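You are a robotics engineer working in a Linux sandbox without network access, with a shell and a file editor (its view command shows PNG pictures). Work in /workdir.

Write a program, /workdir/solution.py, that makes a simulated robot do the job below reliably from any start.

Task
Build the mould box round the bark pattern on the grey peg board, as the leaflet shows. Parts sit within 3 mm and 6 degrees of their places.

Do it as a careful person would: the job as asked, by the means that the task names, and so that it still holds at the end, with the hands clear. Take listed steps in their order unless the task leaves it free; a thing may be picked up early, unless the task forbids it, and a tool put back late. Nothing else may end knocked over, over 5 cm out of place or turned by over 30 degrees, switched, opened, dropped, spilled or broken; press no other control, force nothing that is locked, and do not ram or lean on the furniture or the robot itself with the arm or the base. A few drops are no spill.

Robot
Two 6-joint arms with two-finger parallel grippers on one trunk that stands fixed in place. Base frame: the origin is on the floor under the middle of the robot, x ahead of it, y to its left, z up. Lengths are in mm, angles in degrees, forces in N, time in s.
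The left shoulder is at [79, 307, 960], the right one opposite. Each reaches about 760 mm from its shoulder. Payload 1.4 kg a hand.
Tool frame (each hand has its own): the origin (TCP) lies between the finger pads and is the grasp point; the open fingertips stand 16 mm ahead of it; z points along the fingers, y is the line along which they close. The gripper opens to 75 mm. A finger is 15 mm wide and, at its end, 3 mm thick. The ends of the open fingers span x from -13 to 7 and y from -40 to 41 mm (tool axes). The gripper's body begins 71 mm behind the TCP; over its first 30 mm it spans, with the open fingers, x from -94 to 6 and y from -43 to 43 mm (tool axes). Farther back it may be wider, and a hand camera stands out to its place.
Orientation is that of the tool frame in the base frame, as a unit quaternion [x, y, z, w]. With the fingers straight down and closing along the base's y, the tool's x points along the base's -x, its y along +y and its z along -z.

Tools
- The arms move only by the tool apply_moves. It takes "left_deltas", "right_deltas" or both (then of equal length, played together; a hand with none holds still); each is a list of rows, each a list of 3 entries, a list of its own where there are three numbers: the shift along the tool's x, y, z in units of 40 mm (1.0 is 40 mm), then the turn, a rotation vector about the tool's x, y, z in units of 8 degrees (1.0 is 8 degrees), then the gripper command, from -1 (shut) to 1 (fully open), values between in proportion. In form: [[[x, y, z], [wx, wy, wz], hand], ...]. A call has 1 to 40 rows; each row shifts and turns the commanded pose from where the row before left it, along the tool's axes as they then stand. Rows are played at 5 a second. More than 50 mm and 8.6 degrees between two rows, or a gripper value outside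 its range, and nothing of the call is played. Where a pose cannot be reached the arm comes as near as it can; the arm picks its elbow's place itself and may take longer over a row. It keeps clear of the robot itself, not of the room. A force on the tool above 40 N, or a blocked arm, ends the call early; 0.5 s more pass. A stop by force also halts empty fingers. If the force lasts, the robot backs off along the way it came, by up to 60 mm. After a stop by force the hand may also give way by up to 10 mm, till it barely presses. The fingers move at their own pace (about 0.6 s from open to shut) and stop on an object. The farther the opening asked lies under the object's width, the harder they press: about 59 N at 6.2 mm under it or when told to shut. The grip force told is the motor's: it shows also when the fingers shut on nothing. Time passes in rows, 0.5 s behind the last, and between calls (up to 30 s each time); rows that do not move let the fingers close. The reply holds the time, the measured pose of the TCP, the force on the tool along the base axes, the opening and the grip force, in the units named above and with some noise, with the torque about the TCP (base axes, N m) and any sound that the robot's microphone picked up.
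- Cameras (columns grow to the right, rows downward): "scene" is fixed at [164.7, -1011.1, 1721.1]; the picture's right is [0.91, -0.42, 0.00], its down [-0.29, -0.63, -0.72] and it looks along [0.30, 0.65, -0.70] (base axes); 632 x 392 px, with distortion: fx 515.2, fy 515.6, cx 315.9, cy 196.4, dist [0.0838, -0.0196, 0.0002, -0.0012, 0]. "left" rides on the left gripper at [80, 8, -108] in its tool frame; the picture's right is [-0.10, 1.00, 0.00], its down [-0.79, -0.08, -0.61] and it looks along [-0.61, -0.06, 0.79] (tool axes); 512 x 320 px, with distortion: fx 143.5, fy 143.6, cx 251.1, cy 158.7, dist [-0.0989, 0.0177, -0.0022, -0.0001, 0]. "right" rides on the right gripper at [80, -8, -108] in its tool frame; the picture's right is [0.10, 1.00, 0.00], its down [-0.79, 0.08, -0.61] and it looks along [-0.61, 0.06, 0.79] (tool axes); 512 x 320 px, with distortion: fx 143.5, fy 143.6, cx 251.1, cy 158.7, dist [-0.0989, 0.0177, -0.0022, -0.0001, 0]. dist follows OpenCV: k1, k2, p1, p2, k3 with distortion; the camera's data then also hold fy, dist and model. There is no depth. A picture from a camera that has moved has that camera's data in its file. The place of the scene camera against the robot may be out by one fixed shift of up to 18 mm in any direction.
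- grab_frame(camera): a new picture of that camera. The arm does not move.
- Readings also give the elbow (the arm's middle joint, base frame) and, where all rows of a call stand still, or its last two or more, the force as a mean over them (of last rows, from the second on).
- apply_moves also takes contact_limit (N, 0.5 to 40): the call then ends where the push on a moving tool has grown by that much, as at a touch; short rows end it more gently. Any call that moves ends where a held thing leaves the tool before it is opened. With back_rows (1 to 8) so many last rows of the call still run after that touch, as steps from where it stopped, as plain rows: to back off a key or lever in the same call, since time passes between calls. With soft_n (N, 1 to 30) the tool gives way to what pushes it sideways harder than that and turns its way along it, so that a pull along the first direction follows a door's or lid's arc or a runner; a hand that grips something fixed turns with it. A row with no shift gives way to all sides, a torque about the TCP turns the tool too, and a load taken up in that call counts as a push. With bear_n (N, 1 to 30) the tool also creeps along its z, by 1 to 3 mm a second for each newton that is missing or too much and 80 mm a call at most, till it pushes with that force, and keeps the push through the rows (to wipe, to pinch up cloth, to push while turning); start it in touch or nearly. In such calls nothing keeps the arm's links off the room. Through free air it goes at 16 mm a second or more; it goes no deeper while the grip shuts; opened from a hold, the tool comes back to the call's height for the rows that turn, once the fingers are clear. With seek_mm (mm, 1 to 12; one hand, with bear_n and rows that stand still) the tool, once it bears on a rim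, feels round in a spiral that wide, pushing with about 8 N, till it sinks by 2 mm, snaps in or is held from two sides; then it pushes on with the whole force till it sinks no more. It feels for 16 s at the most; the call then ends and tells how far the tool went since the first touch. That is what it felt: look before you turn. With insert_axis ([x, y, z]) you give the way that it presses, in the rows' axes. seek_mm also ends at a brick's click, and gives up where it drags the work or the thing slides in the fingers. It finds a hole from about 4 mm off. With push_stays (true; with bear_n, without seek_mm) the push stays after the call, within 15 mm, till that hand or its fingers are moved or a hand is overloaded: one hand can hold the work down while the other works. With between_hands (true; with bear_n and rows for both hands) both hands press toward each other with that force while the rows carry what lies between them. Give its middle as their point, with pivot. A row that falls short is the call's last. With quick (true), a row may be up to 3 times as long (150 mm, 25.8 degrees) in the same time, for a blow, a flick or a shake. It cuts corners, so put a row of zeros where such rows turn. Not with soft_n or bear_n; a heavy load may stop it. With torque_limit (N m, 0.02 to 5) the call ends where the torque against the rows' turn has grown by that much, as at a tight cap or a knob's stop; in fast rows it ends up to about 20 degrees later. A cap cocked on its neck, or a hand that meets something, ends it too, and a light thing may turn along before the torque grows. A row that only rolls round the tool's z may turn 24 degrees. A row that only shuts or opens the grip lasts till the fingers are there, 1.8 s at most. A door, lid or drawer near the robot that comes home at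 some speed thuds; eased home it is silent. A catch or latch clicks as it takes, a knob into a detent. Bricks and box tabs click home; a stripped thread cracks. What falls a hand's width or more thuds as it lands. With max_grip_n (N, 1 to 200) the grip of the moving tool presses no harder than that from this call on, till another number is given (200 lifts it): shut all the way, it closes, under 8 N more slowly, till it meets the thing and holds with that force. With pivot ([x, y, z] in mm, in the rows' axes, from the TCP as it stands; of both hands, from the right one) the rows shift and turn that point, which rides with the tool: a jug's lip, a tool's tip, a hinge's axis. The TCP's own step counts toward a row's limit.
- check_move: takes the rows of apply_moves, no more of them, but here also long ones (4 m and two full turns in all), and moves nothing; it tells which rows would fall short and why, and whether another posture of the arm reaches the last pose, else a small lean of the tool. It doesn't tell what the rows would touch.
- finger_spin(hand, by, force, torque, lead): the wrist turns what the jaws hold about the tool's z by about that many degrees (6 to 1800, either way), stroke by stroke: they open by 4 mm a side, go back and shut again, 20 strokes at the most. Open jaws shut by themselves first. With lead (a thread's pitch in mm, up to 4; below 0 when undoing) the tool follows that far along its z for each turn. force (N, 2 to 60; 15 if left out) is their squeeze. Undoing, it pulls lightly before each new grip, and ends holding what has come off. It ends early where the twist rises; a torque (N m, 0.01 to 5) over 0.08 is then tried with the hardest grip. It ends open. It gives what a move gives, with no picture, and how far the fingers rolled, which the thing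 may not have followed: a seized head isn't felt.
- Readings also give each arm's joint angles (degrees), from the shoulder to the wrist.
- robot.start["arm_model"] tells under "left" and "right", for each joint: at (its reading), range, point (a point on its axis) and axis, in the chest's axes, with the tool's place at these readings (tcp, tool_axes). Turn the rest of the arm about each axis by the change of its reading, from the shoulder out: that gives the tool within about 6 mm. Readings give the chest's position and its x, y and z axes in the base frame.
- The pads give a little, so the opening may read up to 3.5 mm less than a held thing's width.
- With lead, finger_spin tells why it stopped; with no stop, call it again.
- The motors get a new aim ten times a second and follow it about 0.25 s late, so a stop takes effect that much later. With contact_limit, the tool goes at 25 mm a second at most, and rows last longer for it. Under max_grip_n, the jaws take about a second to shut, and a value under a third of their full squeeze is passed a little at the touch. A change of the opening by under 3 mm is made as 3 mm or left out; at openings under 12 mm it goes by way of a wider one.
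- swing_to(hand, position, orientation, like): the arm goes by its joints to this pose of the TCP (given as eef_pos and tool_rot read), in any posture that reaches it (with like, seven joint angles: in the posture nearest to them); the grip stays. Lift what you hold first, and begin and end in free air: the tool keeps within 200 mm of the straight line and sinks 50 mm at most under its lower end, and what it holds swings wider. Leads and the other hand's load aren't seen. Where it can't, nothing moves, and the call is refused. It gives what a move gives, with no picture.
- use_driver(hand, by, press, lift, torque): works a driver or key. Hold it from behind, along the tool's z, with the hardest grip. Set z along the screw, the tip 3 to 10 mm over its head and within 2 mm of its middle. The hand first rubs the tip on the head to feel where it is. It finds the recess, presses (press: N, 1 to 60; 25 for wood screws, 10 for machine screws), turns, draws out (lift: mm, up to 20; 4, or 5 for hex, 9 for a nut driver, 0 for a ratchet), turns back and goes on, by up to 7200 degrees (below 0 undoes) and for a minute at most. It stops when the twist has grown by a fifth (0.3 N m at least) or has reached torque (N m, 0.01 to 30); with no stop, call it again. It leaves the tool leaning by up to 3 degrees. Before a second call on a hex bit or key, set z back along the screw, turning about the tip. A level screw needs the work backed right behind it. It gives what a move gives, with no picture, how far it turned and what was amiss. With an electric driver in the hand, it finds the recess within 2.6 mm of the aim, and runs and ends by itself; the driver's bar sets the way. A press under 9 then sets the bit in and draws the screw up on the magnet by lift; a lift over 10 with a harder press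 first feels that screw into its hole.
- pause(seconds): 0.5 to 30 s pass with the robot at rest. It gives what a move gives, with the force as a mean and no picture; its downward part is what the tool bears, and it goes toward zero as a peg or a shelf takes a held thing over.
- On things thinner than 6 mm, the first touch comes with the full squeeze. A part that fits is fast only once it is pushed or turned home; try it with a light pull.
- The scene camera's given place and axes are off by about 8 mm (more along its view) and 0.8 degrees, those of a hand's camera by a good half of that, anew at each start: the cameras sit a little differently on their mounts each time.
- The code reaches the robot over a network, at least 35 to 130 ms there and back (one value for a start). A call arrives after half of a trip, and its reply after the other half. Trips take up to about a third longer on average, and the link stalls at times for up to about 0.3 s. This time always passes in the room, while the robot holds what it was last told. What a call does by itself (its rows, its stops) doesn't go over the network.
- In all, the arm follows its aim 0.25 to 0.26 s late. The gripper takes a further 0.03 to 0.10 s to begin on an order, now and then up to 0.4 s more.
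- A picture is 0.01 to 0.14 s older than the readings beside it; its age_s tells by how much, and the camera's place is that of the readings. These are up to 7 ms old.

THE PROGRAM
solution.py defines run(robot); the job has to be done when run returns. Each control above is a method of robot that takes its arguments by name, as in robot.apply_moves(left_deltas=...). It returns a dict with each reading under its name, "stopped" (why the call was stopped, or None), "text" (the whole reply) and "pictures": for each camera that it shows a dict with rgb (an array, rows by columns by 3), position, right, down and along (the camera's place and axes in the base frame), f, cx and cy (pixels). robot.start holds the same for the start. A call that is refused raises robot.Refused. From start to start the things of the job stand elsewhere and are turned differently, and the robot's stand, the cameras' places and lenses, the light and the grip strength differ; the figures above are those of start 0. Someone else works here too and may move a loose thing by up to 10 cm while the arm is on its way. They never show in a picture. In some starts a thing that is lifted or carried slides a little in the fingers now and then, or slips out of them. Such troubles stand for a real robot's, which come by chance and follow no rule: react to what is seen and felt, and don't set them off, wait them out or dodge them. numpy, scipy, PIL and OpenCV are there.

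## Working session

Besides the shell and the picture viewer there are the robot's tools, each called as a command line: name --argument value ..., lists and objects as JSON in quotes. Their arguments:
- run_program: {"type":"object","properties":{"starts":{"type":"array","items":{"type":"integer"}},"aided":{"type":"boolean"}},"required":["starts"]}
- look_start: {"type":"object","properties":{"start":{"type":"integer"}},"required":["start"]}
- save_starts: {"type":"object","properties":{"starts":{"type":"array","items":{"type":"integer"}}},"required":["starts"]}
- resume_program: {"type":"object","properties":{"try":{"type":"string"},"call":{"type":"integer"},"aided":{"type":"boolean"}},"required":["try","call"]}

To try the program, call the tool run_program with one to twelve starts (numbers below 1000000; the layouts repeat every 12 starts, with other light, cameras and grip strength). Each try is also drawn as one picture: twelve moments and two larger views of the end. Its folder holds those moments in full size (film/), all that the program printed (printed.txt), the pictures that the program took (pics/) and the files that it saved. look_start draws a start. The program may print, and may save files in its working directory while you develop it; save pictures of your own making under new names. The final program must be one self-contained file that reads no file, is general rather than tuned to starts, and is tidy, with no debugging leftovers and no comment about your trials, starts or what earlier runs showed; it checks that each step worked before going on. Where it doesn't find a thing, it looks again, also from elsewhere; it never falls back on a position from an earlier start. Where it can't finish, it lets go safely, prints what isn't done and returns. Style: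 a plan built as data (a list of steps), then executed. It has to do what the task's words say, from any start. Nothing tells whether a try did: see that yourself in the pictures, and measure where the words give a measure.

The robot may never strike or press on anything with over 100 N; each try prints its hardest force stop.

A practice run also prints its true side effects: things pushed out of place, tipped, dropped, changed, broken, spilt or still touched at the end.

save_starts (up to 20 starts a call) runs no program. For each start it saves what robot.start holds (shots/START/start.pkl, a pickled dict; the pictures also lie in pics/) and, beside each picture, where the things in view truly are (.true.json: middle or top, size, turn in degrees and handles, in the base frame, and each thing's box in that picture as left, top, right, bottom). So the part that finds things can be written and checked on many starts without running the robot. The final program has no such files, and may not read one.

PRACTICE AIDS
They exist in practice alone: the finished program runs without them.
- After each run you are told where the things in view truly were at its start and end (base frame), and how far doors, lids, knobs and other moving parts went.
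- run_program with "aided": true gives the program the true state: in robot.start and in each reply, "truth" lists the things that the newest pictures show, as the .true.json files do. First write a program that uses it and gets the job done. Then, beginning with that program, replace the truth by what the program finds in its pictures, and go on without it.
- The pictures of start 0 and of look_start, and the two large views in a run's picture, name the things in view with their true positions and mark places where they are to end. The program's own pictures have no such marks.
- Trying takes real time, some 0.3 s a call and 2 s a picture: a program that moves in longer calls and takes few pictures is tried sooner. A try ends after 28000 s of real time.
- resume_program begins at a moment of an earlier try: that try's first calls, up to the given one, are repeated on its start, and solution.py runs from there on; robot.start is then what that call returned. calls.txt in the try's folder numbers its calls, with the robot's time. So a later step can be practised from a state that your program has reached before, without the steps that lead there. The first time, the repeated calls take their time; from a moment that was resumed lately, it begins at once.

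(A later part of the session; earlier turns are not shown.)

run_program --starts '[96,97,98,99,100,101,102,103,104,105,106,107]' --aided true

```text
start 96: the program ran to its end; ended at 2056 s after 1155 calls; force stops 0; side effects: none; picture: runs/028_start96/film.png
truly, at the start (base frame, mm): peg board middle [482.0, -165.0, 762.0], turned 96.0 degrees; corner post middle [685.0, -340.0, 773.0], turned -38.0 degrees; corner post middle [657.0, -135.0, 773.0], turned -63.0 degrees; corner post middle [764.0, -420.0, 773.0], turned 170.0 degrees; corner post middle [414.0, -518.0, 773.0], turned -83.0 degrees; long mould wall middle [561.0, 221.0, 777.0], turned -2.0 degrees; notched mould wall middle [559.0, 171.0, 777.0], turned -2.0 degrees; long mould wall middle [558.0, 121.0, 777.0], turned -2.0 degrees; notched mould wall middle [556.0, 71.0, 777.0], turned -2.0 degrees; bark pattern middle [410.0, 51.0, 749.0], turned 124.0 degrees; wooden bridge middle [397.0, -391.0, 750.0], turned 78.0 degrees; sprue pin middle [698.0, -235.0, 774.0], turned 170.0 degrees; vent pin middle [501.0, -403.0, 779.0], turned -109.0 degrees; silicone beaker middle [465.0, 440.0, 918.0], turned -90.0 degrees; air filter middle [465.0, 365.0, 896.0], turned -90.0 degrees; blue pump valve middle [555.0, 380.0, 905.0], turned -90.0 degrees
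truly, at the end (base frame, mm): peg board middle [482.0, -165.0, 762.0], turned 96.0 degrees; corner post middle [539.0, -229.0, 795.0], turned 97.0 degrees; corner post middle [425.0, -101.0, 795.0], turned -84.0 degrees; corner post middle [524.0, -90.0, 795.0], turned -174.0 degrees; corner post middle [440.0, -240.0, 795.0], turned 6.0 degrees; long mould wall middle [433.0, -171.0, 793.0], turned -84.0 degrees; notched mould wall middle [475.0, -95.0, 793.0], turned 6.0 degrees; long mould wall middle [532.0, -159.0, 793.0], turned -84.0 degrees; notched mould wall middle [490.0, -234.0, 793.0], turned 6.0 degrees; bark pattern middle [482.0, -165.0, 771.0], turned 97.0 degrees; wooden bridge middle [483.0, -165.0, 820.0], turned -84.0 degrees; sprue pin middle [481.0, -144.0, 814.0], turned 77.0 degrees; vent pin middle [486.0, -188.0, 814.0], turned -27.0 degrees; air filter middle [465.0, 365.0, 896.0], turned -90.0 degrees; silicone beaker middle [465.0, 440.0, 918.0], turned -90.0 degrees; blue pump valve middle [555.0, 380.0, 905.0], turned -90.0 degrees
Setback: the pattern is not where it was.
Setback: the right arm stopped in row 6 (right hand): the held thing left the tool; the commanded pose is now the measured one.
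Setback: the post is not where it was.
Setback: the post has slid in the fingers.
Setback: the post does not lie as it seemed to.
Setback: the long wall has slid in the fingers.
The mould box is built.

start 97: the program ran to its end; ended at 919 s after 611 calls; force stops 0; side effects: none; picture: runs/028_start97/film.png
truly, at the start (base frame, mm): peg board middle [389.0, -177.0, 762.0], turned -16.0 degrees; corner post middle [487.0, -411.0, 773.0], turned 166.0 degrees; corner post middle [584.0, -526.0, 773.0], turned -52.0 degrees; corner post middle [626.0, -71.0, 773.0], turned 148.0 degrees; corner post middle [628.0, -299.0, 773.0], turned -12.0 degrees; long mould wall middle [545.0, 205.0, 777.0], turned 5.0 degrees; notched mould wall middle [550.0, 155.0, 777.0], turned 5.0 degrees; long mould wall middle [554.0, 105.0, 777.0], turned 5.0 degrees; notched mould wall middle [559.0, 55.0, 777.0], turned 5.0 degrees; bark pattern middle [362.0, 95.0, 749.0], turned 1.0 degrees; wooden bridge middle [308.0, -470.0, 750.0], turned -100.0 degrees; sprue pin middle [384.0, -519.0, 774.0], turned 142.0 degrees; vent pin middle [381.0, -416.0, 779.0], turned -85.0 degrees; silicone beaker middle [365.0, 440.0, 918.0], turned -90.0 degrees; air filter middle [365.0, 365.0, 896.0], turned -90.0 degrees; blue pump valve middle [455.0, 380.0, 905.0], turned -90.0 degrees
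truly, at the end (base frame, mm): peg board middle [389.0, -176.0, 762.0], turned -16.0 degrees; corner post middle [336.0, -109.0, 795.0], turned -106.0 degrees; corner post middle [308.0, -204.0, 795.0], turned -16.0 degrees; corner post middle [471.0, -148.0, 795.0], turned 164.0 degrees; corner post middle [443.0, -244.0, 795.0], turned 74.0 degrees; long mould wall middle [403.0, -129.0, 793.0], turned -16.0 degrees; notched mould wall middle [322.0, -157.0, 793.0], turned -107.0 degrees; long mould wall middle [377.0, -224.0, 793.0], turned -16.0 degrees; notched mould wall middle [457.0, -196.0, 793.0], turned 74.0 degrees; bark pattern middle [389.0, -177.0, 771.0], turned -17.0 degrees; wooden bridge middle [391.0, -177.0, 820.0], turned -16.0 degrees; sprue pin middle [370.0, -170.0, 814.0], turned -176.0 degrees; vent pin middle [414.0, -184.0, 814.0], turned -123.0 degrees; air filter middle [365.0, 365.0, 896.0], turned -90.0 degrees; silicone beaker middle [365.0, 440.0, 918.0], turned -90.0 degrees; blue pump valve middle [455.0, 380.0, 905.0], turned -90.0 degrees
The mould box is built.

start 98: the program ran to its end; ended at 1948 s after 1269 calls; force stops 1, the hardest at 40 N; side effects: none; picture: runs/028_start98/film.png
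truly, at the start (base frame, mm): peg board middle [523.0, 39.0, 762.0], turned 176.0 degrees; corner post middle [565.0, -116.0, 773.0], turned 34.0 degrees; corner post middle [438.0, -215.0, 773.0], turned 77.0 degrees; corner post middle [432.0, -270.0, 773.0], turned 6.0 degrees; corner post middle [686.0, -115.0, 773.0], turned -30.0 degrees; long mould wall middle [628.0, 363.0, 777.0], turned -24.0 degrees; notched mould wall middle [607.0, 317.0, 777.0], turned -24.0 degrees; long mould wall middle [586.0, 272.0, 777.0], turned -24.0 degrees; notched mould wall middle [566.0, 226.0, 777.0], turned -24.0 degrees; bark pattern middle [401.0, 202.0, 749.0], turned -30.0 degrees; wooden bridge middle [354.0, -262.0, 750.0], turned 67.0 degrees; sprue pin middle [693.0, -214.0, 774.0], turned 131.0 degrees; vent pin middle [550.0, -252.0, 779.0], turned -79.0 degrees; air filter middle [416.0, 565.0, 896.0], turned -90.0 degrees; silicone beaker middle [416.0, 640.0, 918.0], turned -90.0 degrees; blue pump valve middle [506.0, 580.0, 905.0], turned -90.0 degrees
truly, at the end (base frame, mm): peg board middle [464.0, 41.0, 762.0], turned -169.0 degrees; corner post middle [386.0, 77.0, 795.0], turned -83.0 degrees; corner post middle [524.0, 103.0, 795.0], turned -169.0 degrees; corner post middle [543.0, 5.0, 795.0], turned 105.0 degrees; corner post middle [421.0, -24.0, 792.0], turned -74.0 degrees; long mould wall middle [478.0, -24.0, 793.0], turned 26.0 degrees; notched mould wall middle [533.0, 55.0, 793.0], turned -80.0 degrees; long mould wall middle [456.0, 90.0, 793.0], turned 11.0 degrees; notched mould wall middle [387.0, 26.0, 793.0], turned -92.0 degrees; bark pattern middle [465.0, 42.0, 771.0], turned 11.0 degrees; wooden bridge middle [473.0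, 42.0, 800.0], turned 11.0 degrees; sprue pin middle [445.0, 35.0, 812.0], turned 134.0 degrees; vent pin middle [497.0, 47.0, 803.0], turned -150.0 degrees; air filter middle [416.0, 565.0, 896.0], turned -90.0 degrees; small slotted disc middle [436.0, -515.0, 752.0], turned -73.0 degrees; silicone beaker middle [416.0, 640.0, 918.0], turned -90.0 degrees
Setback: the pattern has slid in the fingers.
Setback: the right arm stopped in row 6 (right hand): the held thing left the tool; the commanded pose is now the measured one.
Setback: the post does not lie as it seemed to.
Setback: the post does not lie as it seemed to.
Setback: the post does not lie as it seemed to.
Setback: the long wall has slid in the fingers.
Setback: the bridge has slid in the fingers.
Setback: the bridge has slid in the fingers.
Setback: the post does not lie as it seemed to.
Setback: the post has slid in the fingers.
Setback: the left arm is held back.
Setback: the left arm is held back.
Setback: the right arm fell short.
Setback: the right arm fell short.
Setback: the right arm stopped in row 5 (right hand): the force on the tool passed its limit at 40 N (the readings are from after the stop); the commanded pose is now the measured one.
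Setback: the post has slid in the fingers.
Setback: the right arm stopped in row 5 (right hand): the held thing left the tool; the commanded pose is now the measured one.
Setback: no hand can take the post as it seems to lie.
Stopping: no hand has a way to go on.
Not done: set the four posts on their pegs; slide the notched walls into the grooves; slide the long walls into the grooves; lay the bridge in the notches; put the sprue pin in the red hole; put the vent pin in the yellow hole; check the box from three sides.

start 99: the program ran to its end; ended at 1177 s after 816 calls; force stops 0; side effects: none; picture: runs/028_start99/film.png
truly, at the start (base frame, mm): peg board middle [496.0, -110.0, 762.0], turned -89.0 degrees; corner post middle [621.0, -148.0, 773.0], turned 70.0 degrees; corner post middle [581.0, -403.0, 773.0], turned -100.0 degrees; corner post middle [337.0, -133.0, 773.0], turned 45.0 degrees; corner post middle [641.0, -213.0, 773.0], turned -37.0 degrees; long mould wall middle [538.0, 222.0, 777.0], turned 1.0 degrees; notched mould wall middle [539.0, 172.0, 777.0], turned 1.0 degrees; long mould wall middle [539.0, 122.0, 777.0], turned 1.0 degrees; notched mould wall middle [540.0, 72.0, 777.0], turned 1.0 degrees; bark pattern middle [421.0, 227.0, 749.0], turned 175.0 degrees; wooden bridge middle [619.0, -276.0, 750.0], turned 171.0 degrees; sprue pin middle [675.0, -26.0, 774.0], turned 11.0 degrees; vent pin middle [431.0, -340.0, 779.0], turned -95.0 degrees; air filter middle [415.0, 415.0, 896.0], turned -90.0 degrees; silicone beaker middle [415.0, 490.0, 918.0], turned -90.0 degrees; blue pump valve middle [505.0, 430.0, 905.0], turned -90.0 degrees
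truly, at the end (base frame, mm): peg board middle [496.0, -110.0, 762.0], turned -89.0 degrees; corner post middle [545.0, -39.0, 795.0], turned -179.0 degrees; corner post middle [547.0, -179.0, 795.0], turned 91.0 degrees; corner post middle [447.0, -180.0, 795.0], turned 1.0 degrees; corner post middle [445.0, -41.0, 795.0], turned -90.0 degrees; long mould wall middle [446.0, -110.0, 793.0], turned -89.0 degrees; notched mould wall middle [495.0, -40.0, 793.0], turned 1.0 degrees; long mould wall middle [546.0, -109.0, 793.0], turned 91.0 degrees; notched mould wall middle [497.0, -180.0, 793.0], turned 1.0 degrees; bark pattern middle [496.0, -109.0, 771.0], turned 91.0 degrees; wooden bridge middle [496.0, -111.0, 820.0], turned -89.0 degrees; sprue pin middle [496.0, -89.0, 814.0], turned -41.0 degrees; vent pin middle [496.0, -135.0, 814.0], turned -43.0 degrees; air filter middle [415.0, 415.0, 896.0], turned -90.0 degrees; silicone beaker middle [415.0, 490.0, 918.0], turned -90.0 degrees; blue pump valve middle [505.0, 430.0, 905.0], turned -90.0 degrees
Setback: the right arm stopped in row 5 (right hand): the held thing left the tool; the commanded pose is now the measured one.
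Setback: the notched wall has slid in the fingers.
The mould box is built.

start 100: the program ran to its end; ended at 1211 s after 833 calls; force stops 0; side effects: none; picture: runs/028_start100/film.png
truly, at the start (base frame, mm): peg board middle [627.0, 35.0, 762.0], turned 5.0 degrees; corner post middle [640.0, -259.0, 773.0], turned 49.0 degrees; corner post middle [467.0, -7.0, 773.0], turned 67.0 degrees; corner post middle [521.0, -331.0, 773.0], turned 121.0 degrees; corner post middle [752.0, -262.0, 773.0], turned -56.0 degrees; long mould wall middle [586.0, 332.0, 777.0], turned -25.0 degrees; notched mould wall middle [565.0, 287.0, 777.0], turned -25.0 degrees; long mould wall middle [544.0, 241.0, 777.0], turned -25.0 degrees; notched mould wall middle [523.0, 196.0, 777.0], turned -25.0 degrees; bark pattern middle [388.0, 286.0, 749.0], turned 76.0 degrees; wooden bridge middle [667.0, -92.0, 750.0], turned 178.0 degrees; sprue pin middle [553.0, -174.0, 774.0], turned -82.0 degrees; vent pin middle [416.0, -152.0, 779.0], turned -85.0 degrees; air filter middle [466.0, 565.0, 896.0], turned -90.0 degrees; silicone beaker middle [466.0, 640.0, 918.0], turned -90.0 degrees; small slotted disc middle [486.0, -515.0, 752.0], turned -73.0 degrees
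truly, at the end (base frame, mm): peg board middle [585.0, 42.0, 762.0], turned 24.0 degrees; corner post middle [669.0, 24.0, 795.0], turned 114.0 degrees; corner post middle [541.0, -32.0, 795.0], turned 23.0 degrees; corner post middle [628.0, 116.0, 795.0], turned -157.0 degrees; corner post middle [500.0, 60.0, 795.0], turned -65.0 degrees; long mould wall middle [564.0, 88.0, 793.0], turned 24.0 degrees; notched mould wall middle [648.0, 70.0, 793.0], turned -66.0 degrees; long mould wall middle [605.0, -3.0, 793.0], turned -156.0 degrees; notched mould wall middle [521.0, 14.0, 793.0], turned -66.0 degrees; bark pattern middle [585.0, 42.0, 771.0], turned 23.0 degrees; wooden bridge middle [586.0, 42.0, 820.0], turned -156.0 degrees; sprue pin middle [607.0, 51.0, 814.0], turned -112.0 degrees; vent pin middle [565.0, 32.0, 814.0], turned -51.0 degrees; air filter middle [466.0, 565.0, 896.0], turned -90.0 degrees; silicone beaker middle [466.0, 640.0, 918.0], turned -90.0 degrees; small slotted disc middle [486.0, -515.0, 752.0], turned -73.0 degrees
Setback: the long wall has slid in the fingers.
The mould box is built.

start 101: the program ran to its end; ended at 1021 s after 721 calls; force stops 0; side effects: none; picture: runs/028_start101/film.png
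truly, at the start (base frame, mm): peg board middle [507.0, -82.0, 762.0], turned -84.0 degrees; corner post middle [365.0, -182.0, 773.0], turned 72.0 degrees; corner post middle [585.0, -497.0, 773.0], turned -87.0 degrees; corner post middle [694.0, -126.0, 773.0], turned 43.0 degrees; corner post middle [641.0, -315.0, 773.0], turned -87.0 degrees; long mould wall middle [544.0, 224.0, 777.0], turned -6.0 degrees; notched mould wall middle [539.0, 175.0, 777.0], turned -6.0 degrees; long mould wall middle [534.0, 125.0, 777.0], turned -6.0 degrees; notched mould wall middle [528.0, 75.0, 777.0], turned -6.0 degrees; bark pattern middle [389.0, 258.0, 749.0], turned 174.0 degrees; wooden bridge middle [497.0, -417.0, 750.0], turned -176.0 degrees; sprue pin middle [700.0, -269.0, 774.0], turned 179.0 degrees; vent pin middle [393.0, -331.0, 779.0], turned -118.0 degrees; pin block middle [407.0, -304.0, 758.0], turned -118.0 degrees; wall rack middle [536.0, 150.0, 750.0], turned -96.0 degrees; air filter middle [415.0, 415.0, 896.0], turned -90.0 degrees
truly, at the end (base frame, mm): peg board middle [507.0, -82.0, 762.0], turned -84.0 degrees; corner post middle [549.0, -7.0, 795.0], turned -173.0 degrees; corner post middle [465.0, -156.0, 795.0], turned 6.0 degrees; corner post middle [564.0, -145.0, 795.0], turned 96.0 degrees; corner post middle [449.0, -17.0, 795.0], turned -84.0 degrees; long mould wall middle [457.0, -86.0, 793.0], turned -84.0 degrees; notched mould wall middle [500.0, -12.0, 793.0], turned 6.0 degrees; long mould wall middle [557.0, -76.0, 793.0], turned -84.0 degrees; notched mould wall middle [515.0, -150.0, 793.0], turned 6.0 degrees; bark pattern middle [507.0, -82.0, 771.0], turned 96.0 degrees; wooden bridge middle [508.0, -80.0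, 820.0], turned -84.0 degrees; sprue pin middle [506.0, -58.0, 814.0], turned -116.0 degrees; vent pin middle [511.0, -104.0, 814.0], turned -43.0 degrees; air filter middle [415.0, 415.0, 896.0], turned -90.0 degrees; silicone beaker middle [415.0, 490.0, 918.0], turned -90.0 degrees; blue pump valve middle [505.0, 430.0, 905.0], turned -90.0 degrees
The mould box is built.

start 102: the program ran to its end; ended at 1252 s after 906 calls; force stops 0; side effects: none; picture: runs/028_start102/film.png
truly, at the start (base frame, mm): peg board middle [576.0, -49.0, 762.0], turned -77.0 degrees; corner post middle [406.0, -212.0, 773.0], turned -150.0 degrees; corner post middle [670.0, -329.0, 773.0], turned -98.0 degrees; corner post middle [410.0, -130.0, 773.0], turned 157.0 degrees; corner post middle [686.0, -413.0, 773.0], turned -132.0 degrees; long mould wall middle [562.0, 268.0, 777.0], turned -9.0 degrees; notched mould wall middle [555.0, 218.0, 777.0], turned -9.0 degrees; long mould wall middle [547.0, 169.0, 777.0], turned -9.0 degrees; notched mould wall middle [540.0, 119.0, 777.0], turned -9.0 degrees; bark pattern middle [538.0, 347.0, 749.0], turned -8.0 degrees; wooden bridge middle [561.0, -431.0, 750.0], turned -8.0 degrees; sprue pin middle [587.0, -240.0, 774.0], turned 104.0 degrees; vent pin middle [490.0, -286.0, 779.0], turned -125.0 degrees; air filter middle [465.0, 465.0, 896.0], turned -90.0 degrees; silicone beaker middle [466.0, 540.0, 918.0], turned -90.0 degrees; blue pump valve middle [555.0, 480.0, 905.0], turned -90.0 degrees
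truly, at the end (base frame, mm): peg board middle [490.0, -52.0, 762.0], turned -58.0 degrees; corner post middle [485.0, -137.0, 795.0], turned 32.0 degrees; corner post middle [410.0, -19.0, 795.0], turned -58.0 degrees; corner post middle [569.0, -84.0, 795.0], turned 123.0 degrees; corner post middle [495.0, 34.0, 795.0], turned -148.0 degrees; long mould wall middle [448.0, -79.0, 793.0], turned -58.0 degrees; notched mould wall middle [527.0, -111.0, 793.0], turned -148.0 degrees; long mould wall middle [532.0, -25.0, 793.0], turned -58.0 degrees; notched mould wall middle [452.0, 7.0, 793.0], turned 32.0 degrees; bark pattern middle [490.0, -51.0, 771.0], turned -58.0 degrees; wooden bridge middle [491.0, -52.0, 820.0], turned -58.0 degrees; sprue pin middle [479.0, -33.0, 814.0], turned 109.0 degrees; vent pin middle [504.0, -73.0, 814.0], turned -100.0 degrees; air filter middle [465.0, 465.0, 896.0], turned -90.0 degrees; silicone beaker middle [466.0, 540.0, 918.0], turned -90.0 degrees; blue pump valve middle [555.0, 480.0, 905.0], turned -90.0 degrees
Setback: the post has slid in the fingers.
Setback: the post has slid in the fingers.
Setback: the post has slid in the fingers.
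Setback: the post has slid in the fingers.
The mould box is built.

start 103: the program ran to its end; ended at 908 s after 630 calls; force stops 0; side effects: none; picture: runs/028_start103/film.png
truly, at the start (base frame, mm): peg board middle [503.0, 24.0, 762.0], turned -91.0 degrees; corner post middle [527.0, -129.0, 773.0], turned 44.0 degrees; corner post middle [599.0, -372.0, 773.0], turned -171.0 degrees; corner post middle [636.0, -78.0, 773.0], turned -147.0 degrees; corner post middle [426.0, -120.0, 773.0], turned -38.0 degrees; long mould wall middle [581.0, 338.0, 777.0], turned -9.0 degrees; notched mould wall middle [572.0, 289.0, 777.0], turned -9.0 degrees; long mould wall middle [564.0, 239.0, 777.0], turned -9.0 degrees; notched mould wall middle [556.0, 190.0, 777.0], turned -9.0 degrees; bark pattern middle [428.0, 249.0, 749.0], turned 176.0 degrees; wooden bridge middle [532.0, -247.0, 750.0], turned 73.0 degrees; sprue pin middle [644.0, -131.0, 774.0], turned 131.0 degrees; vent pin middle [415.0, -281.0, 779.0], turned -96.0 degrees; small slotted disc middle [436.0, -565.0, 752.0], turned -73.0 degrees; pin block middle [418.0, -251.0, 758.0], turned -96.0 degrees; air filter middle [415.0, 515.0, 896.0], turned -90.0 degrees
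truly, at the end (base frame, mm): peg board middle [503.0, 24.0, 762.0], turned -91.0 degrees; corner post middle [551.0, -47.0, 795.0], turned 88.0 degrees; corner post middle [455.0, 95.0, 795.0], turned -91.0 degrees; corner post middle [555.0, 93.0, 795.0], turned 178.0 degrees; corner post middle [451.0, -44.0, 795.0], turned -1.0 degrees; long mould wall middle [553.0, 22.0, 793.0], turned -91.0 degrees; notched mould wall middle [502.0, -45.0, 793.0], turned -1.0 degrees; long mould wall middle [453.0, 25.0, 793.0], turned -91.0 degrees; notched mould wall middle [504.0, 94.0, 793.0], turned -1.0 degrees; bark pattern middle [503.0, 24.0, 771.0], turned 88.0 degrees; wooden bridge middle [503.0, 26.0, 820.0], turned 89.0 degrees; sprue pin middle [503.0, 4.0, 814.0], turned 177.0 degrees; vent pin middle [504.0, 50.0, 814.0], turned -60.0 degrees; air filter middle [415.0, 515.0, 896.0], turned -90.0 degrees; silicone beaker middle [415.0, 590.0, 918.0], turned -90.0 degrees; blue pump valve middle [505.0, 530.0, 905.0], turned -90.0 degrees
The mould box is built.

start 104: the program ran to its end; ended at 966 s after 653 calls; force stops 0; side effects: none; picture: runs/028_start104/film.png
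truly, at the start (base frame, mm): peg board middle [359.0, -168.0, 762.0], turned -80.0 degrees; corner post middle [553.0, -284.0, 773.0], turned 13.0 degrees; corner post middle [534.0, -459.0, 773.0], turned 117.0 degrees; corner post middle [546.0, -26.0, 773.0], turned 52.0 degrees; corner post middle [538.0, -351.0, 773.0], turned -141.0 degrees; long mould wall middle [535.0, 214.0, 777.0], turned -5.0 degrees; notched mould wall middle [531.0, 164.0, 777.0], turned -5.0 degrees; long mould wall middle [526.0, 114.0, 777.0], turned -5.0 degrees; notched mould wall middle [522.0, 65.0, 777.0], turned -5.0 degrees; bark pattern middle [525.0, -209.0, 749.0], turned -19.0 degrees; wooden bridge middle [305.0, -403.0, 750.0], turned 72.0 degrees; sprue pin middle [501.0, -514.0, 774.0], turned 86.0 degrees; vent pin middle [408.0, -454.0, 779.0], turned -81.0 degrees; air filter middle [365.0, 365.0, 896.0], turned -90.0 degrees; silicone beaker middle [365.0, 440.0, 918.0], turned -90.0 degrees; blue pump valve middle [455.0, 380.0, 905.0], turned -90.0 degrees
truly, at the end (base frame, mm): peg board middle [359.0, -168.0, 762.0], turned -80.0 degrees; corner post middle [396.0, -90.0, 795.0], turned -170.0 degrees; corner post middle [298.0, -107.0, 795.0], turned -80.0 degrees; corner post middle [420.0, -228.0, 795.0], turned 101.0 degrees; corner post middle [322.0, -246.0, 795.0], turned 10.0 degrees; long mould wall middle [310.0, -178.0, 793.0], turned -80.0 degrees; notched mould wall middle [348.0, -99.0, 793.0], turned 10.0 degrees; long mould wall middle [408.0, -160.0, 793.0], turned -80.0 degrees; notched mould wall middle [372.0, -237.0, 793.0], turned 10.0 degrees; bark pattern middle [359.0, -168.0, 771.0], turned 100.0 degrees; wooden bridge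 middle [360.0, -169.0, 820.0], turned -80.0 degrees; sprue pin middle [356.0, -147.0, 814.0], turned -142.0 degrees; vent pin middle [364.0, -193.0, 814.0], turned -54.0 degrees; air filter middle [365.0, 365.0, 896.0], turned -90.0 degrees; silicone beaker middle [365.0, 440.0, 918.0], turned -90.0 degrees; blue pump valve middle [455.0, 380.0, 905.0], turned -90.0 degrees
The mould box is built.

start 105: the program ran to its end; ended at 1109 s after 781 calls; force stops 0; side effects: none; picture: runs/028_start105/film.png
truly, at the start (base frame, mm): peg board middle [495.0, -148.0, 762.0], turned -27.0 degrees; corner post middle [364.0, -498.0, 773.0], turned 139.0 degrees; corner post middle [416.0, -557.0, 773.0], turned 21.0 degrees; corner post middle [300.0, -214.0, 773.0], turned -6.0 degrees; corner post middle [595.0, -338.0, 773.0], turned 169.0 degrees; long mould wall middle [589.0, 170.0, 777.0], turned -38.0 degrees; notched mould wall middle [558.0, 131.0, 777.0], turned -38.0 degrees; long mould wall middle [527.0, 92.0, 777.0], turned -38.0 degrees; notched mould wall middle [496.0, 53.0, 777.0], turned -38.0 degrees; bark pattern middle [338.0, 68.0, 749.0], turned -97.0 degrees; wooden bridge middle [287.0, -349.0, 750.0], turned 90.0 degrees; sprue pin middle [322.0, -153.0, 774.0], turned -129.0 degrees; vent pin middle [424.0, -402.0, 779.0], turned -87.0 degrees; silicone beaker middle [365.0, 440.0, 918.0], turned -90.0 degrees; air filter middle [365.0, 365.0, 896.0], turned -90.0 degrees; blue pump valve middle [455.0, 380.0, 905.0], turned -90.0 degrees
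truly, at the end (base frame, mm): peg board middle [495.0, -148.0, 762.0], turned -27.0 degrees; corner post middle [455.0, -72.0, 795.0], turned -116.0 degrees; corner post middle [535.0, -225.0, 795.0], turned 63.0 degrees; corner post middle [410.0, -161.0, 795.0], turned -27.0 degrees; corner post middle [580.0, -135.0, 795.0], turned 153.0 degrees; long mould wall middle [473.0, -193.0, 793.0], turned -27.0 degrees; notched mould wall middle [433.0, -116.0, 793.0], turned -117.0 degrees; long mould wall middle [518.0, -104.0, 793.0], turned -27.0 degrees; notched mould wall middle [558.0, -179.0, 793.0], turned -117.0 degrees; bark pattern middle [495.0, -148.0, 771.0], turned 153.0 degrees; wooden bridge middle [495.0, -148.0, 820.0], turned 153.0 degrees; sprue pin middle [515.0, -157.0, 814.0], turned 159.0 degrees; vent pin middle [473.0, -137.0, 814.0], turned -39.0 degrees; air filter middle [365.0, 365.0, 896.0], turned -90.0 degrees; silicone beaker middle [365.0, 440.0, 918.0], turned -90.0 degrees; blue pump valve middle [455.0, 380.0, 905.0], turned -90.0 degrees
The mould box is built.

start 106: the program ran to its end; ended at 909 s after 649 calls; force stops 0; side effects: none; picture: runs/028_start106/film.png
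truly, at the start (base frame, mm): peg board middle [406.0, -167.0, 762.0], turned -82.0 degrees; corner post middle [262.0, -196.0, 773.0], turned 47.0 degrees; corner post middle [406.0, -492.0, 773.0], turned 55.0 degrees; corner post middle [555.0, -187.0, 773.0], turned 57.0 degrees; corner post middle [549.0, -312.0, 773.0], turned 144.0 degrees; long mould wall middle [520.0, 147.0, 777.0], turned -4.0 degrees; notched mould wall middle [517.0, 97.0, 777.0], turned -4.0 degrees; long mould wall middle [514.0, 47.0, 777.0], turned -4.0 degrees; notched mould wall middle [511.0, -3.0, 777.0], turned -4.0 degrees; bark pattern middle [381.0, 18.0, 749.0], turned 39.0 degrees; wooden bridge middle [339.0, -438.0, 750.0], turned 85.0 degrees; sprue pin middle [537.0, -135.0, 774.0], turned 118.0 degrees; vent pin middle [501.0, -451.0, 779.0], turned -70.0 degrees; silicone beaker middle [365.0, 440.0, 918.0], turned -90.0 degrees; air filter middle [365.0, 365.0, 896.0], turned -90.0 degrees; blue pump valve middle [455.0, 380.0, 905.0], turned -90.0 degrees
truly, at the end (base frame, mm): peg board middle [406.0, -167.0, 762.0], turned -82.0 degrees; corner post middle [446.0, -91.0, 795.0], turned -172.0 degrees; corner post middle [367.0, -244.0, 795.0], turned 8.0 degrees; corner post middle [466.0, -229.0, 795.0], turned 98.0 degrees; corner post middle [347.0, -105.0, 795.0], turned -82.0 degrees; long mould wall middle [357.0, -175.0, 793.0], turned -82.0 degrees; notched mould wall middle [397.0, -98.0, 793.0], turned 8.0 degrees; long mould wall middle [456.0, -161.0, 793.0], turned 98.0 degrees; notched mould wall middle [417.0, -236.0, 793.0], turned 9.0 degrees; bark pattern middle [407.0, -167.0, 771.0], turned 98.0 degrees; wooden bridge middle [407.0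, -167.0, 820.0], turned -82.0 degrees; sprue pin middle [403.0, -145.0, 814.0], turned -167.0 degrees; vent pin middle [410.0, -191.0, 814.0], turned -24.0 degrees; air filter middle [365.0, 365.0, 896.0], turned -90.0 degrees; silicone beaker middle [365.0, 440.0, 918.0], turned -90.0 degrees; blue pump valve middle [455.0, 380.0, 905.0], turned -90.0 degrees
The mould box is built.

start 107: the program ran to its end; ended at 873 s after 617 calls; force stops 0; side effects: none; picture: runs/028_start107/film.png
truly, at the start (base frame, mm): peg board middle [468.0, -152.0, 762.0], turned -65.0 degrees; corner post middle [553.0, -344.0, 773.0], turned -100.0 degrees; corner post middle [612.0, -387.0, 773.0], turned -119.0 degrees; corner post middle [694.0, -491.0, 773.0], turned 154.0 degrees; corner post middle [644.0, -244.0, 773.0], turned -11.0 degrees; long mould wall middle [512.0, 176.0, 777.0], turned -1.0 degrees; notched mould wall middle [510.0, 126.0, 777.0], turned -1.0 degrees; long mould wall middle [509.0, 76.0, 777.0], turned -1.0 degrees; notched mould wall middle [508.0, 26.0, 777.0], turned -1.0 degrees; bark pattern middle [371.0, 185.0, 749.0], turned 170.0 degrees; wooden bridge middle [274.0, -85.0, 750.0], turned 76.0 degrees; sprue pin middle [322.0, -352.0, 774.0], turned 163.0 degrees; vent pin middle [483.0, -411.0, 779.0], turned -93.0 degrees; silicone beaker middle [365.0, 440.0, 918.0], turned -90.0 degrees; air filter middle [365.0, 365.0, 896.0], turned -90.0 degrees; blue pump valve middle [455.0, 380.0, 905.0], turned -90.0 degrees
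truly, at the end (base frame, mm): peg board middle [468.0, -152.0, 762.0], turned -65.0 degrees; corner post middle [543.0, -194.0, 795.0], turned 115.0 degrees; corner post middle [394.0, -109.0, 795.0], turned -65.0 degrees; corner post middle [484.0, -67.0, 795.0], turned -156.0 degrees; corner post middle [453.0, -236.0, 795.0], turned 25.0 degrees; long mould wall middle [424.0, -173.0, 793.0], turned -65.0 degrees; notched mould wall middle [439.0, -88.0, 793.0], turned 25.0 degrees; long mould wall middle [514.0, -132.0, 793.0], turned -65.0 degrees; notched mould wall middle [499.0, -215.0, 793.0], turned 25.0 degrees; bark pattern middle [468.0, -152.0, 771.0], turned 115.0 degrees; wooden bridge middle [469.0, -152.0, 820.0], turned -65.0 degrees; sprue pin middle [460.0, -132.0, 814.0], turned 141.0 degrees; vent pin middle [480.0, -173.0, 814.0], turned -40.0 degrees; air filter middle [365.0, 365.0, 896.0], turned -90.0 degrees; silicone beaker middle [365.0, 440.0, 918.0], turned -90.0 degrees; blue pump valve middle [455.0, 380.0, 905.0], turned -90.0 degrees
The mould box is built.
```

```bash
cd /workdir && grep -n "BERTH\|board \[\|PRINT\|PICK\|!!\|STRAIN\|SEATED\|ONWARD" runs/028_start102/debug.txt | cut -c1-185 | head -60
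```

```text
30:[62 73s] BERTH [577.1 -46.  738.3] yaw -77 tilt 0 -> [535.1 -46.  738.3] yaw -57 tilt 0
31:[62 73s] PICK board0 left [577.1 -46.  738.3] yaw -77 tilt 0 pitch 25>25 tcp [-72.5 -50.   42.4] cost 3.4 -> [535.1 -46.  738.3] yaw -57 tilt 0 stage
33:[66 109s]     board [577.3 -45.8 738.4] yaw -77 tilt 0 tool [512.6  13.5 854.1] yaw 103 tilt 155 [([576.0, -49.0, 762.0], -77.0, 0)]
35:[69 112s]     board [577.1 -45.8 738.7] yaw -77 tilt 0 tool [511.3  11.9 816.8] yaw 103 tilt 155 [([576.0, -49.0, 762.0], -77.0, 0)]
40:[78 122s]     board [570.7 -43.1 739.4] yaw -73 tilt 0 tool [500.9  11.3 781.6] yaw 108 tilt 155 [([569.0, -46.0, 762.0], -73.0, 0)]
43:[81 125s]     board [562.4 -41.9 739.4] yaw -68 tilt 0 tool [488.1   6.2 781.8] yaw 113 tilt 155 [([560.0, -45.0, 762.0], -68.0, 0)]
46:[84 128s]     board [552.7 -40.9 739.3] yaw -63 tilt 0 tool [474.6   0.6 781.6] yaw 117 tilt 155 [([551.0, -44.0, 762.0], -63.0, 0)]
49:[87 131s]     board [544.2 -40.2 739.5] yaw -58 tilt 0 tool [463.1  -4.9 781.8] yaw 122 tilt 155 [([543.0, -43.0, 762.0], -58.0, 0)]
52:[90 134s]     board [538.5 -40.1 739.5] yaw -56 tilt 0 tool [455.7  -8.7 782.1] yaw 124 tilt 155 [([537.0, -42.0, 762.0], -56.0, 0)]
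55:[93 137s]     board [538.4 -40.  739.6] yaw -56 tilt 0 tool [455.8  -8.6 782. ] yaw 124 tilt 155 [([537.0, -42.0, 762.0], -56.0, 0)]
58:[96 139s]     board [538.5 -40.  739.6] yaw -56 tilt 0 tool [455.7  -8.6 782.1] yaw 124 tilt 155 [([537.0, -42.0, 762.0], -56.0, 0)]
60:[101 144s]     board [538.6 -39.8 739.7] yaw -55 tilt 0 tool [455.4  -8.2 852. ] yaw 124 tilt 156 [([537.0, -42.0, 762.0], -56.0, 0)]
61:[101 144s] PICK pattern6 left [537.9 351.5 740.1] yaw -7 tilt 0 pitch 5>5 tcp [-1.5  0.  35.8] cost 5.8 -> [450.9 328.2 740.1] yaw 13 tilt 0 stage
64:[114 161s]   settled [-1.8 -0.2  0.2] rot [ 0.1  0.5 -0. ] STRAINED
74:[128 186s] PICK pattern6 left [499.8 336.9 739.2] yaw -5 tilt 0 pitch 40>40 tcp [-10.3   0.   20.3] cost 5.6 -> [538.3 -39.8 761.2] yaw -55 tilt 0 seat
86:[170 241s]   SEATED pattern6 [ 0.4  0.1  1.7  0.3 -0.9 -0.4]
87:[170 241s] PICK post10 right [ 411.3 -128.7  739. ] yaw 158 tilt 1 pitch 34>35 tcp [ 0.  0. 36.] cost 2.9 -> [619.7 -69.  760.5] yaw 125 tilt 0 seat
100:[216 316s]   SEATED post10 [-0.3 -0.3  0.5  0.1  0.1 -0. ]
101:[216 316s] PICK post9 right [ 407.2 -209.6  739. ] yaw -150 tilt 0 pitch 10>10 tcp [ 0.  0. 36.] cost 2.4 -> [ 537.3 -125.6  760.7] yaw 35 tilt 0 seat
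109:[244 369s] PRINT Setback: the post has slid in the fingers.
110:[245 372s] ONWARD 1.622365693157767 [ 537.3 -125.5  760.8] yaw 35 tilt 0 True
118:[272 405s]   SEATED post9 [ 0.1 -0.5  1.5  0.1 -0.3 -0.8]
119:[272 405s] PICK post11 right [ 672.9 -327.7  739.6] yaw -97 tilt 0 pitch 35>35 tcp [ 0.  0. 36.] cost 2.9 -> [457.1 -10.3 760.9] yaw -55 tilt 0 seat
133:[322 473s] PRINT Setback: the post has slid in the fingers.
134:[323 478s] ONWARD 1.601432761021265 [450.1 -17.8 760.9] yaw -53 tilt 0 True
135:[328 487s]   SWING STRAINED [ 0.  -4.  -2.3 -7.3  0.6 -1.7]
139:[337 502s] PRINT Setback: the post has slid in the fingers.
140:[338 505s] ONWARD 1.9934163260922662 [410.9 -16.6 761.1] yaw -58 tilt 0 True
144:[352 524s] PRINT Setback: the post has slid in the fingers.
145:[353 528s] ONWARD 1.1124394560626516 [410.9 -16.8 761.2] yaw -58 tilt 0 True
153:[379 559s] BERTH [490.8 -49.3 739.3] yaw -58 tilt 0 -> [490.8 -49.3 739.3] yaw -58 tilt 0
154:[379 559s]   SEATED post11 [-0.2 -0.   1.1 -0.8  0.5 -0.5]
155:[379 559s] PICK post12 right [ 688.9 -411.2  740.2] yaw -130 tilt 0 pitch 45>45 tcp [ 0.  0. 36.] cost 12.5 -> [400.  160.  739.5] yaw -60 tilt 0 stage
166:[412 614s] PICK post12 left [406.7 166.8 740.8] yaw -61 tilt 1 pitch 19>20 tcp [ 0.  0. 36.] cost 1.6 -> [495.3  36.6 761.3] yaw -148 tilt 0 seat
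183:[468 688s]   SEATED post12 [-0.3 -0.2  0.8 -0.1  0.2  0.1]
184:[468 688s] PICK notchedW3 left [539.8 122.7 746.4] yaw -8 tilt 0 pitch 25>25 tcp [ 0.  0. 34.] cost 2.6 -> [453.    9.6 761.3] yaw 32 tilt 0 seat
214:[570 807s]   SEATED notchedW3 [ 0.   0.2  0.8 -0.3 -0.6  0.2]
215:[570 807s] PICK notchedW4 left [554.2 222.2 746.1] yaw -9 tilt 1 pitch 15>15 tcp [-22.   0.  36.] cost 10.9 -> [400.  140.  739.4] yaw -105 tilt 0 stage
226:[606 857s] PICK notchedW4 right [398.8 140.2 739.7] yaw -105 tilt 0 pitch 25>25 tcp [ 0.  0. 34.] cost 2.0 -> [ 527.8 -108.4  761.3] yaw -148 tilt 0 seat
240:[649 920s]   SEATED notchedW4 [-0.4  0.3  0.6  0.3 -0.1  0.1]
241:[649 920s] PICK longW1 left [561.3 271.7 746.8] yaw -9 tilt 0 pitch 25>25 tcp [ 0.  0. 47.] cost 3.2 -> [448.1 -76.2 761.6] yaw -58 tilt 0 seat
255:[692 976s]   SEATED longW1 [ 0.8  0.4  0.9  0.3 -0.1 -0.1]
256:[692 976s] PICK longW2 left [546.9 172.2 746.1] yaw -8 tilt 0 pitch 35>35 tcp [ 0.  0. 47.] cost 3.9 -> [532.1 -22.6 761.4] yaw -58 tilt 0 seat
270:[742 1038s]   SEATED longW2 [ 1.6  0.3  2.   0.3 -1.   0. ]
271:[742 1038s] PICK bridge8 right [ 563.9 -429.5  739.8] yaw -8 tilt 1 pitch 15>15 tcp [-2.6  0.  20.7] cost 2.6 -> [490.5 -49.2 809.4] yaw -58 tilt 0 seat
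283:[781 1092s]   SEATED bridge8 [0.8 0.2 1.1 0.6 0.  0.2]
284:[781 1092s] PICK sprue13 right [ 589.7 -238.4  739.2] yaw -152 tilt 1 pitch 21>20 tcp [ 2.7  0.  71.5] cost 2.8 -> [479.1 -31.3 779.4] yaw -148 tilt 0 seat
298:[826 1151s]   SEATED sprue13 [-0.7  0.1 -0.9  0.5  0.6  0.1]
299:[826 1151s] PICK vent14 right [ 493.1 -284.5  744.1] yaw 8 tilt 0 pitch 20>20 tcp [-2.7  0.  71.5] cost 2.8 -> [503.9 -71.  780.4] yaw 33 tilt 0 seat
317:[890 1226s]   SEATED vent14 [ 0.3 -0.4 -1.1 -0.2 -0.   0. ]
321:[906 1252s] PRINT The mould box is built.
```

```bash
cd /workdir && grep -n "BERTH\|PRINT\|PICK\|!!\|STRAIN\|SEATED\|ONWARD\|ADOPT\| truth \|votes" runs/028_start98/debug.txt | sed -n '15,200p' | cut -c1-170 | head -75
```

```text
29:[62 73s] BERTH [527.   39.2 737.4] yaw -3 tilt 0 -> [490.6  60.2 737.4] yaw 10 tilt 0
30:[62 73s] PICK board0 left [527.   39.2 737.4] yaw -3 tilt 0 pitch 30>30 tcp [67.  50.  42.2] cost 3.6 -> [490.6  60.2 737.4] yaw 10 tilt 0 stage
53:[92 134s]    votes post12 [ 0.  -8.  -8.  -8.  -5.5  0.5 -8.  -8. ]
57:[95 137s]    votes post12 [0. 0. 0. 0. 0. 0. 0. 0.]
65:[103 145s] PICK pattern6 left [404.8 202.7 739.2] yaw -29 tilt 0 pitch 15>15 tcp [-4.1  0.  21.5] cost 1.9 -> [492.4  61.2 760.6] yaw 11 tilt 0 seat
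72:[127 171s]    votes post12 [ 0.  -0.8 -6.5 -6.4 -5.6  0.4 -0.4 -6.1]
74:[127 171s] PRINT Setback: the pattern has slid in the fingers.
75:[128 174s] ONWARD 0.8547567182396921 [492.2  60.9 760.6] yaw 11 tilt 0 True
77:[138 185s]    votes post12 [0. 0. 0. 0. 0. 0. 0. 0.]
83:[154 203s]   SEATED pattern6 [ 0.7 -0.3  1.3  0.8 -1.1  0.1]
84:[154 203s] PICK post11 right [ 437.7 -272.   738.4] yaw 6 tilt 0 pitch 40>40 tcp [ 0.  0. 36.] cost 4.6 -> [570.7  24.8 760.5] yaw 101 tilt 0 seat
97:[206 291s]   SEATED post11 [-0.1 -0.5  0.6 -0.  -0.1 -0.3]
98:[206 291s] PICK post9 right [ 570.4 -117.4  739.5] yaw 34 tilt 1 pitch 25>25 tcp [ 0.  0. 36.] cost 2.1 -> [433.3  -1.3 761.9] yaw 11 tilt 0 seat
111:[252 362s]   SEATED post9 [ 0.  -0.8  0.2 -0.5  0.8  0.2]
112:[252 362s] PICK post10 left [ 443.2 -216.4  739.2] yaw 78 tilt 0 pitch 55>55 tcp [ 0.  0. 57.] cost 9.4 -> [551.7 123.1 760.8] yaw -169 tilt 0 seat
125:[308 447s]   SEATED post10 [-0.5  0.3  0.7  0.2  0.4  0. ]
126:[308 447s] PICK post12 right [ 692.1 -114.8  740.1] yaw -30 tilt 0 pitch 65>65 tcp [  0.  -10.   60.6] cost 14.4 -> [414.3  96.9 761.7] yaw -79 tilt 0 seat
127:[315 463s]   SWING STRAINED [ 0.1 -0.   2.6 -1.1 -0.3 -0. ]
133:[329 479s]    !! stopped in row 6 (right hand): the held thing left the tool; the commanded pose is now the measured one []
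134:[329 479s] PRINT Setback: the right arm stopped in row 6 (right hand): the held thing left the tool; the commanded pose is now the measured one.
143:[344 499s] ADOPT post12 [624.  -59.5 754.2] yaw -6 tilt 90
144:[344 499s]       truth {'centre': [621.0, -27.0, 755.0], 'yaw': 173.0, 'tilt': 90} est centre [627.7 -26.7 754.2]
145:[344 499s] PICK post12 right [624.  -59.5 754.2] yaw -6 tilt 90 pitch 45>45 tcp [-10.4 -32.5  27. ] cost 13.7 -> [ 624.  -209.5  754.2] yaw -26 tilt 90 stage
147:[351 528s]    votes post12 [0. 0. 0. 0. 0. 0. 0. 0.]
149:[351 528s] PRINT Setback: the post does not lie as it seemed to.
150:[351 528s] PICK post12 right [623.1 -59.6 753.9] yaw -74 tilt 90 pitch 40>40 tcp [33.5 -9.5 27.5] cost 13.4 -> [ 623.1 -209.6  753.9] yaw -94 tilt 90 stage
151:[356 544s]    votes post12 [ 0.   0.   0.1  0.4  0.  -0.7 -0.3 -0.8]
153:[359 548s]    votes post12 [0. 0. 0. 0. 0. 0. 0. 0.]
155:[359 548s] PRINT Setback: the post does not lie as it seemed to.
156:[359 548s] PICK post12 right [622.8 -59.6 753.9] yaw 173 tilt 90 pitch 40>40 tcp [ 9.5 33.5 27.5] cost 13.1 -> [ 622.8 -209.6  753.9] yaw 153 tilt 90 stage
169:[382 593s] ADOPT post12 [627.4 -68.5 754.4] yaw 144 tilt 90
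170:[382 593s]       truth {'centre': [626.0, -36.0, 755.0], 'yaw': 173.0, 'tilt': 90} est centre [631.2 -35.7 754.4]
171:[382 593s] PICK post12 right [627.4 -68.5 754.4] yaw 144 tilt 90 pitch 40>40 tcp [-33.5   9.5  27.5] cost 9.7 -> [ 523.5 -128.5  754.4] yaw 124 tilt 90 stage
172:[386 620s]    votes post12 [ 0.   0.9 -0.6  0.  -0.3 -0.6  0.4 -1.1]
174:[389 623s]    votes post12 [0. 0. 0. 0. 0. 0. 0. 0.]
176:[389 623s] PRINT Setback: the post does not lie as it seemed to.
177:[389 623s] PICK post12 left [628.  -68.7 754.3] yaw 174 tilt 90 pitch 40>40 tcp [ 9.5 33.5 38.5] cost 9.5 -> [ 472.2 -158.7  754.3] yaw 174 tilt 90 stage
178:[396 650s]    votes post12 [ 0.  -0.1  0.  -0.4  0.   0.6  0.1  0. ]
180:[399 653s]    votes post12 [ 0.  -0.4 -0.3 -1.5 -0.2  0.9  0.1  0. ]
192:[417 685s] ADOPT post12 [411.2 -20.8 761.1] yaw 14 tilt 2
193:[417 685s]       truth {'centre': [405.0, -22.0, 795.0], 'yaw': 13.0, 'tilt': 0} est centre [409.9 -21.2 794.1]
194:[417 685s] PICK post12 left [411.2 -20.8 761.1] yaw 14 tilt 2 pitch 27>25 tcp [-4.6  0.  66. ] cost 4.5 -> [414.4  96.2 761. ] yaw -79 tilt 0 seat
207:[461 755s] BERTH [468.2  41.2 739. ] yaw 11 tilt 0 -> [468.2  41.2 739. ] yaw 11 tilt 0
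208:[461 755s]   SEATED post12 [-0.2 -0.1  1.6  0.  -0.7  0.3]
209:[461 755s] PICK notchedW4 left [569.1 227.9 746.3] yaw -25 tilt 2 pitch 25>25 tcp [ 0.  0. 34.] cost 2.2 -> [399.6  27.6 761.1] yaw -79 tilt 0 seat
223:[509 817s]   SEATED notchedW4 [ 1.4 -0.   1.2 -0.1  0.1  0. ]
224:[509 817s] PICK notchedW3 left [610.7 320.  746.8] yaw -25 tilt 1 pitch 25>25 tcp [ 0.  0. 34.] cost 2.8 -> [536.7  54.9 761. ] yaw -79 tilt 0 seat
238:[553 869s]   SEATED notchedW3 [ 0.4  0.9  1.3  0.2 -0.6  0.3]
239:[553 869s] PICK longW1 left [589.2 273.2 746.9] yaw -25 tilt 0 pitch 20>20 tcp [ 0.  0. 47.] cost 2.8 -> [458.4  90.3 761.5] yaw 11 tilt 0 seat
253:[597 923s]   SEATED longW1 [ 0.9  0.5  0.8 -0.1 -0.1  0. ]
254:[597 923s] PICK longW2 left [630.2 364.5 747.5] yaw -25 tilt 0 pitch 30>30 tcp [ 0.  0. 47.] cost 3.5 -> [477.7  -8.3 761.6] yaw 11 tilt 0 seat
262:[624 957s] PRINT Setback: the long wall has slid in the fingers.
263:[625 960s] ONWARD 1.166122292581275 [477.7  -8.2 761.7] yaw 11 tilt 0 True
272:[656 995s]   SEATED longW2 [ 0.3 -0.3  1.  -0.3 -0.  -0.3]
273:[656 995s] PICK bridge8 right [ 358.5 -263.7  740. ] yaw 67 tilt 0 pitch 25>25 tcp [-4.2  0.  20.1] cost 2.5 -> [468.1  40.7 809.7] yaw 11 tilt 0 seat
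290:[711 1060s] PRINT Setback: the bridge has slid in the fingers.
291:[712 1062s] ONWARD 1.1893014445044419 [468.   41.  809.9] yaw 11 tilt 0 True
307:[763 1116s] PRINT Setback: the bridge has slid in the fingers.
308:[764 1119s] ONWARD 1.375082108331957 [467.9  41.  809.7] yaw 11 tilt 0 True
315:[790 1148s]   SEATED bridge8 [ 0.7  0.5  1.4 -0.1  0.1  0.3]
316:[790 1148s] PICK sprue13 right [ 700.2 -215.2  738.7] yaw -135 tilt 1 pitch 51>50 tcp [ 5.9 -1.6 69.1] cost 7.1 -> [446.5  37.1 779.7] yaw -139 tilt 0 seat
330:[830 1214s]   SEATED sprue13 [-2.1  1.  -1.3  0.6  0.7 -0.1]
331:[830 1214s] PICK vent14 right [ 556.  -252.9  744.1] yaw -45 tilt 1 pitch 35>35 tcp [-0.  -4.6 70.6] cost 4.2 -> [492.2  45.8 780.9] yaw -63 tilt 0 seat
345:[876 1272s]   SEATED vent14 [ 0.6  0.8 -1.4  0.2 -0.5 -0.2]
357:[906 1321s] ADOPT post9 [584.2 -92.8 754.5] yaw -117 tilt 90
358:[906 1321s]       truth {'centre': [578.0, -59.0, 755.0], 'yaw': -177.0, 'tilt': 90} est centre [583.1 -59.8 754.5]
359:[906 1321s] PICK post9 right [584.2 -92.8 754.5] yaw -117 tilt 90 pitch 30>30 tcp [35.2 -8.2 30.8] cost 5.6 -> [ 520.5 -156.4  754.5] yaw -117 tilt 90 stage
372:[931 1376s] ADOPT post9 [568.2 -45.7 754.6] yaw -120 tilt 90
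373:[931 1376s]       truth {'centre': [555.0, -77.0, 755.0], 'yaw': 166.0, 'tilt': 90} est centre [560.5 -77.8 754.5]
374:[931 1376s] PICK post9 right [568.2 -45.7 754.6] yaw -120 tilt 90 pitch 35>-55 tcp [ 4.9 -0.  49.4] cost 28.9 -> [ 340.  -100.   739.3] yaw 135 tilt 0 stage
375:[935 1400s]    votes post9 [ 0.  -0.2 -1.5 -1.6 -0.8  0.7 -0.  -1.2]
377:[938 1403s]    votes post9 [0. 0. 0. 0. 0. 0. 0. 0.]
379:[938 1403s] PRINT Setback: the post does not lie as it seemed to.
380:[938 1403s] PICK post9 right [ 551.4 -109.   754.5] yaw 167 tilt 90 pitch 30>30 tcp [ 0.   5.2 30. ] cost 34.5 -> [ 348.5 -171.9  754.3] yaw -165 tilt 90 stage
388:[964 1448s] PRINT Setback: the post has slid in the fingers.
```

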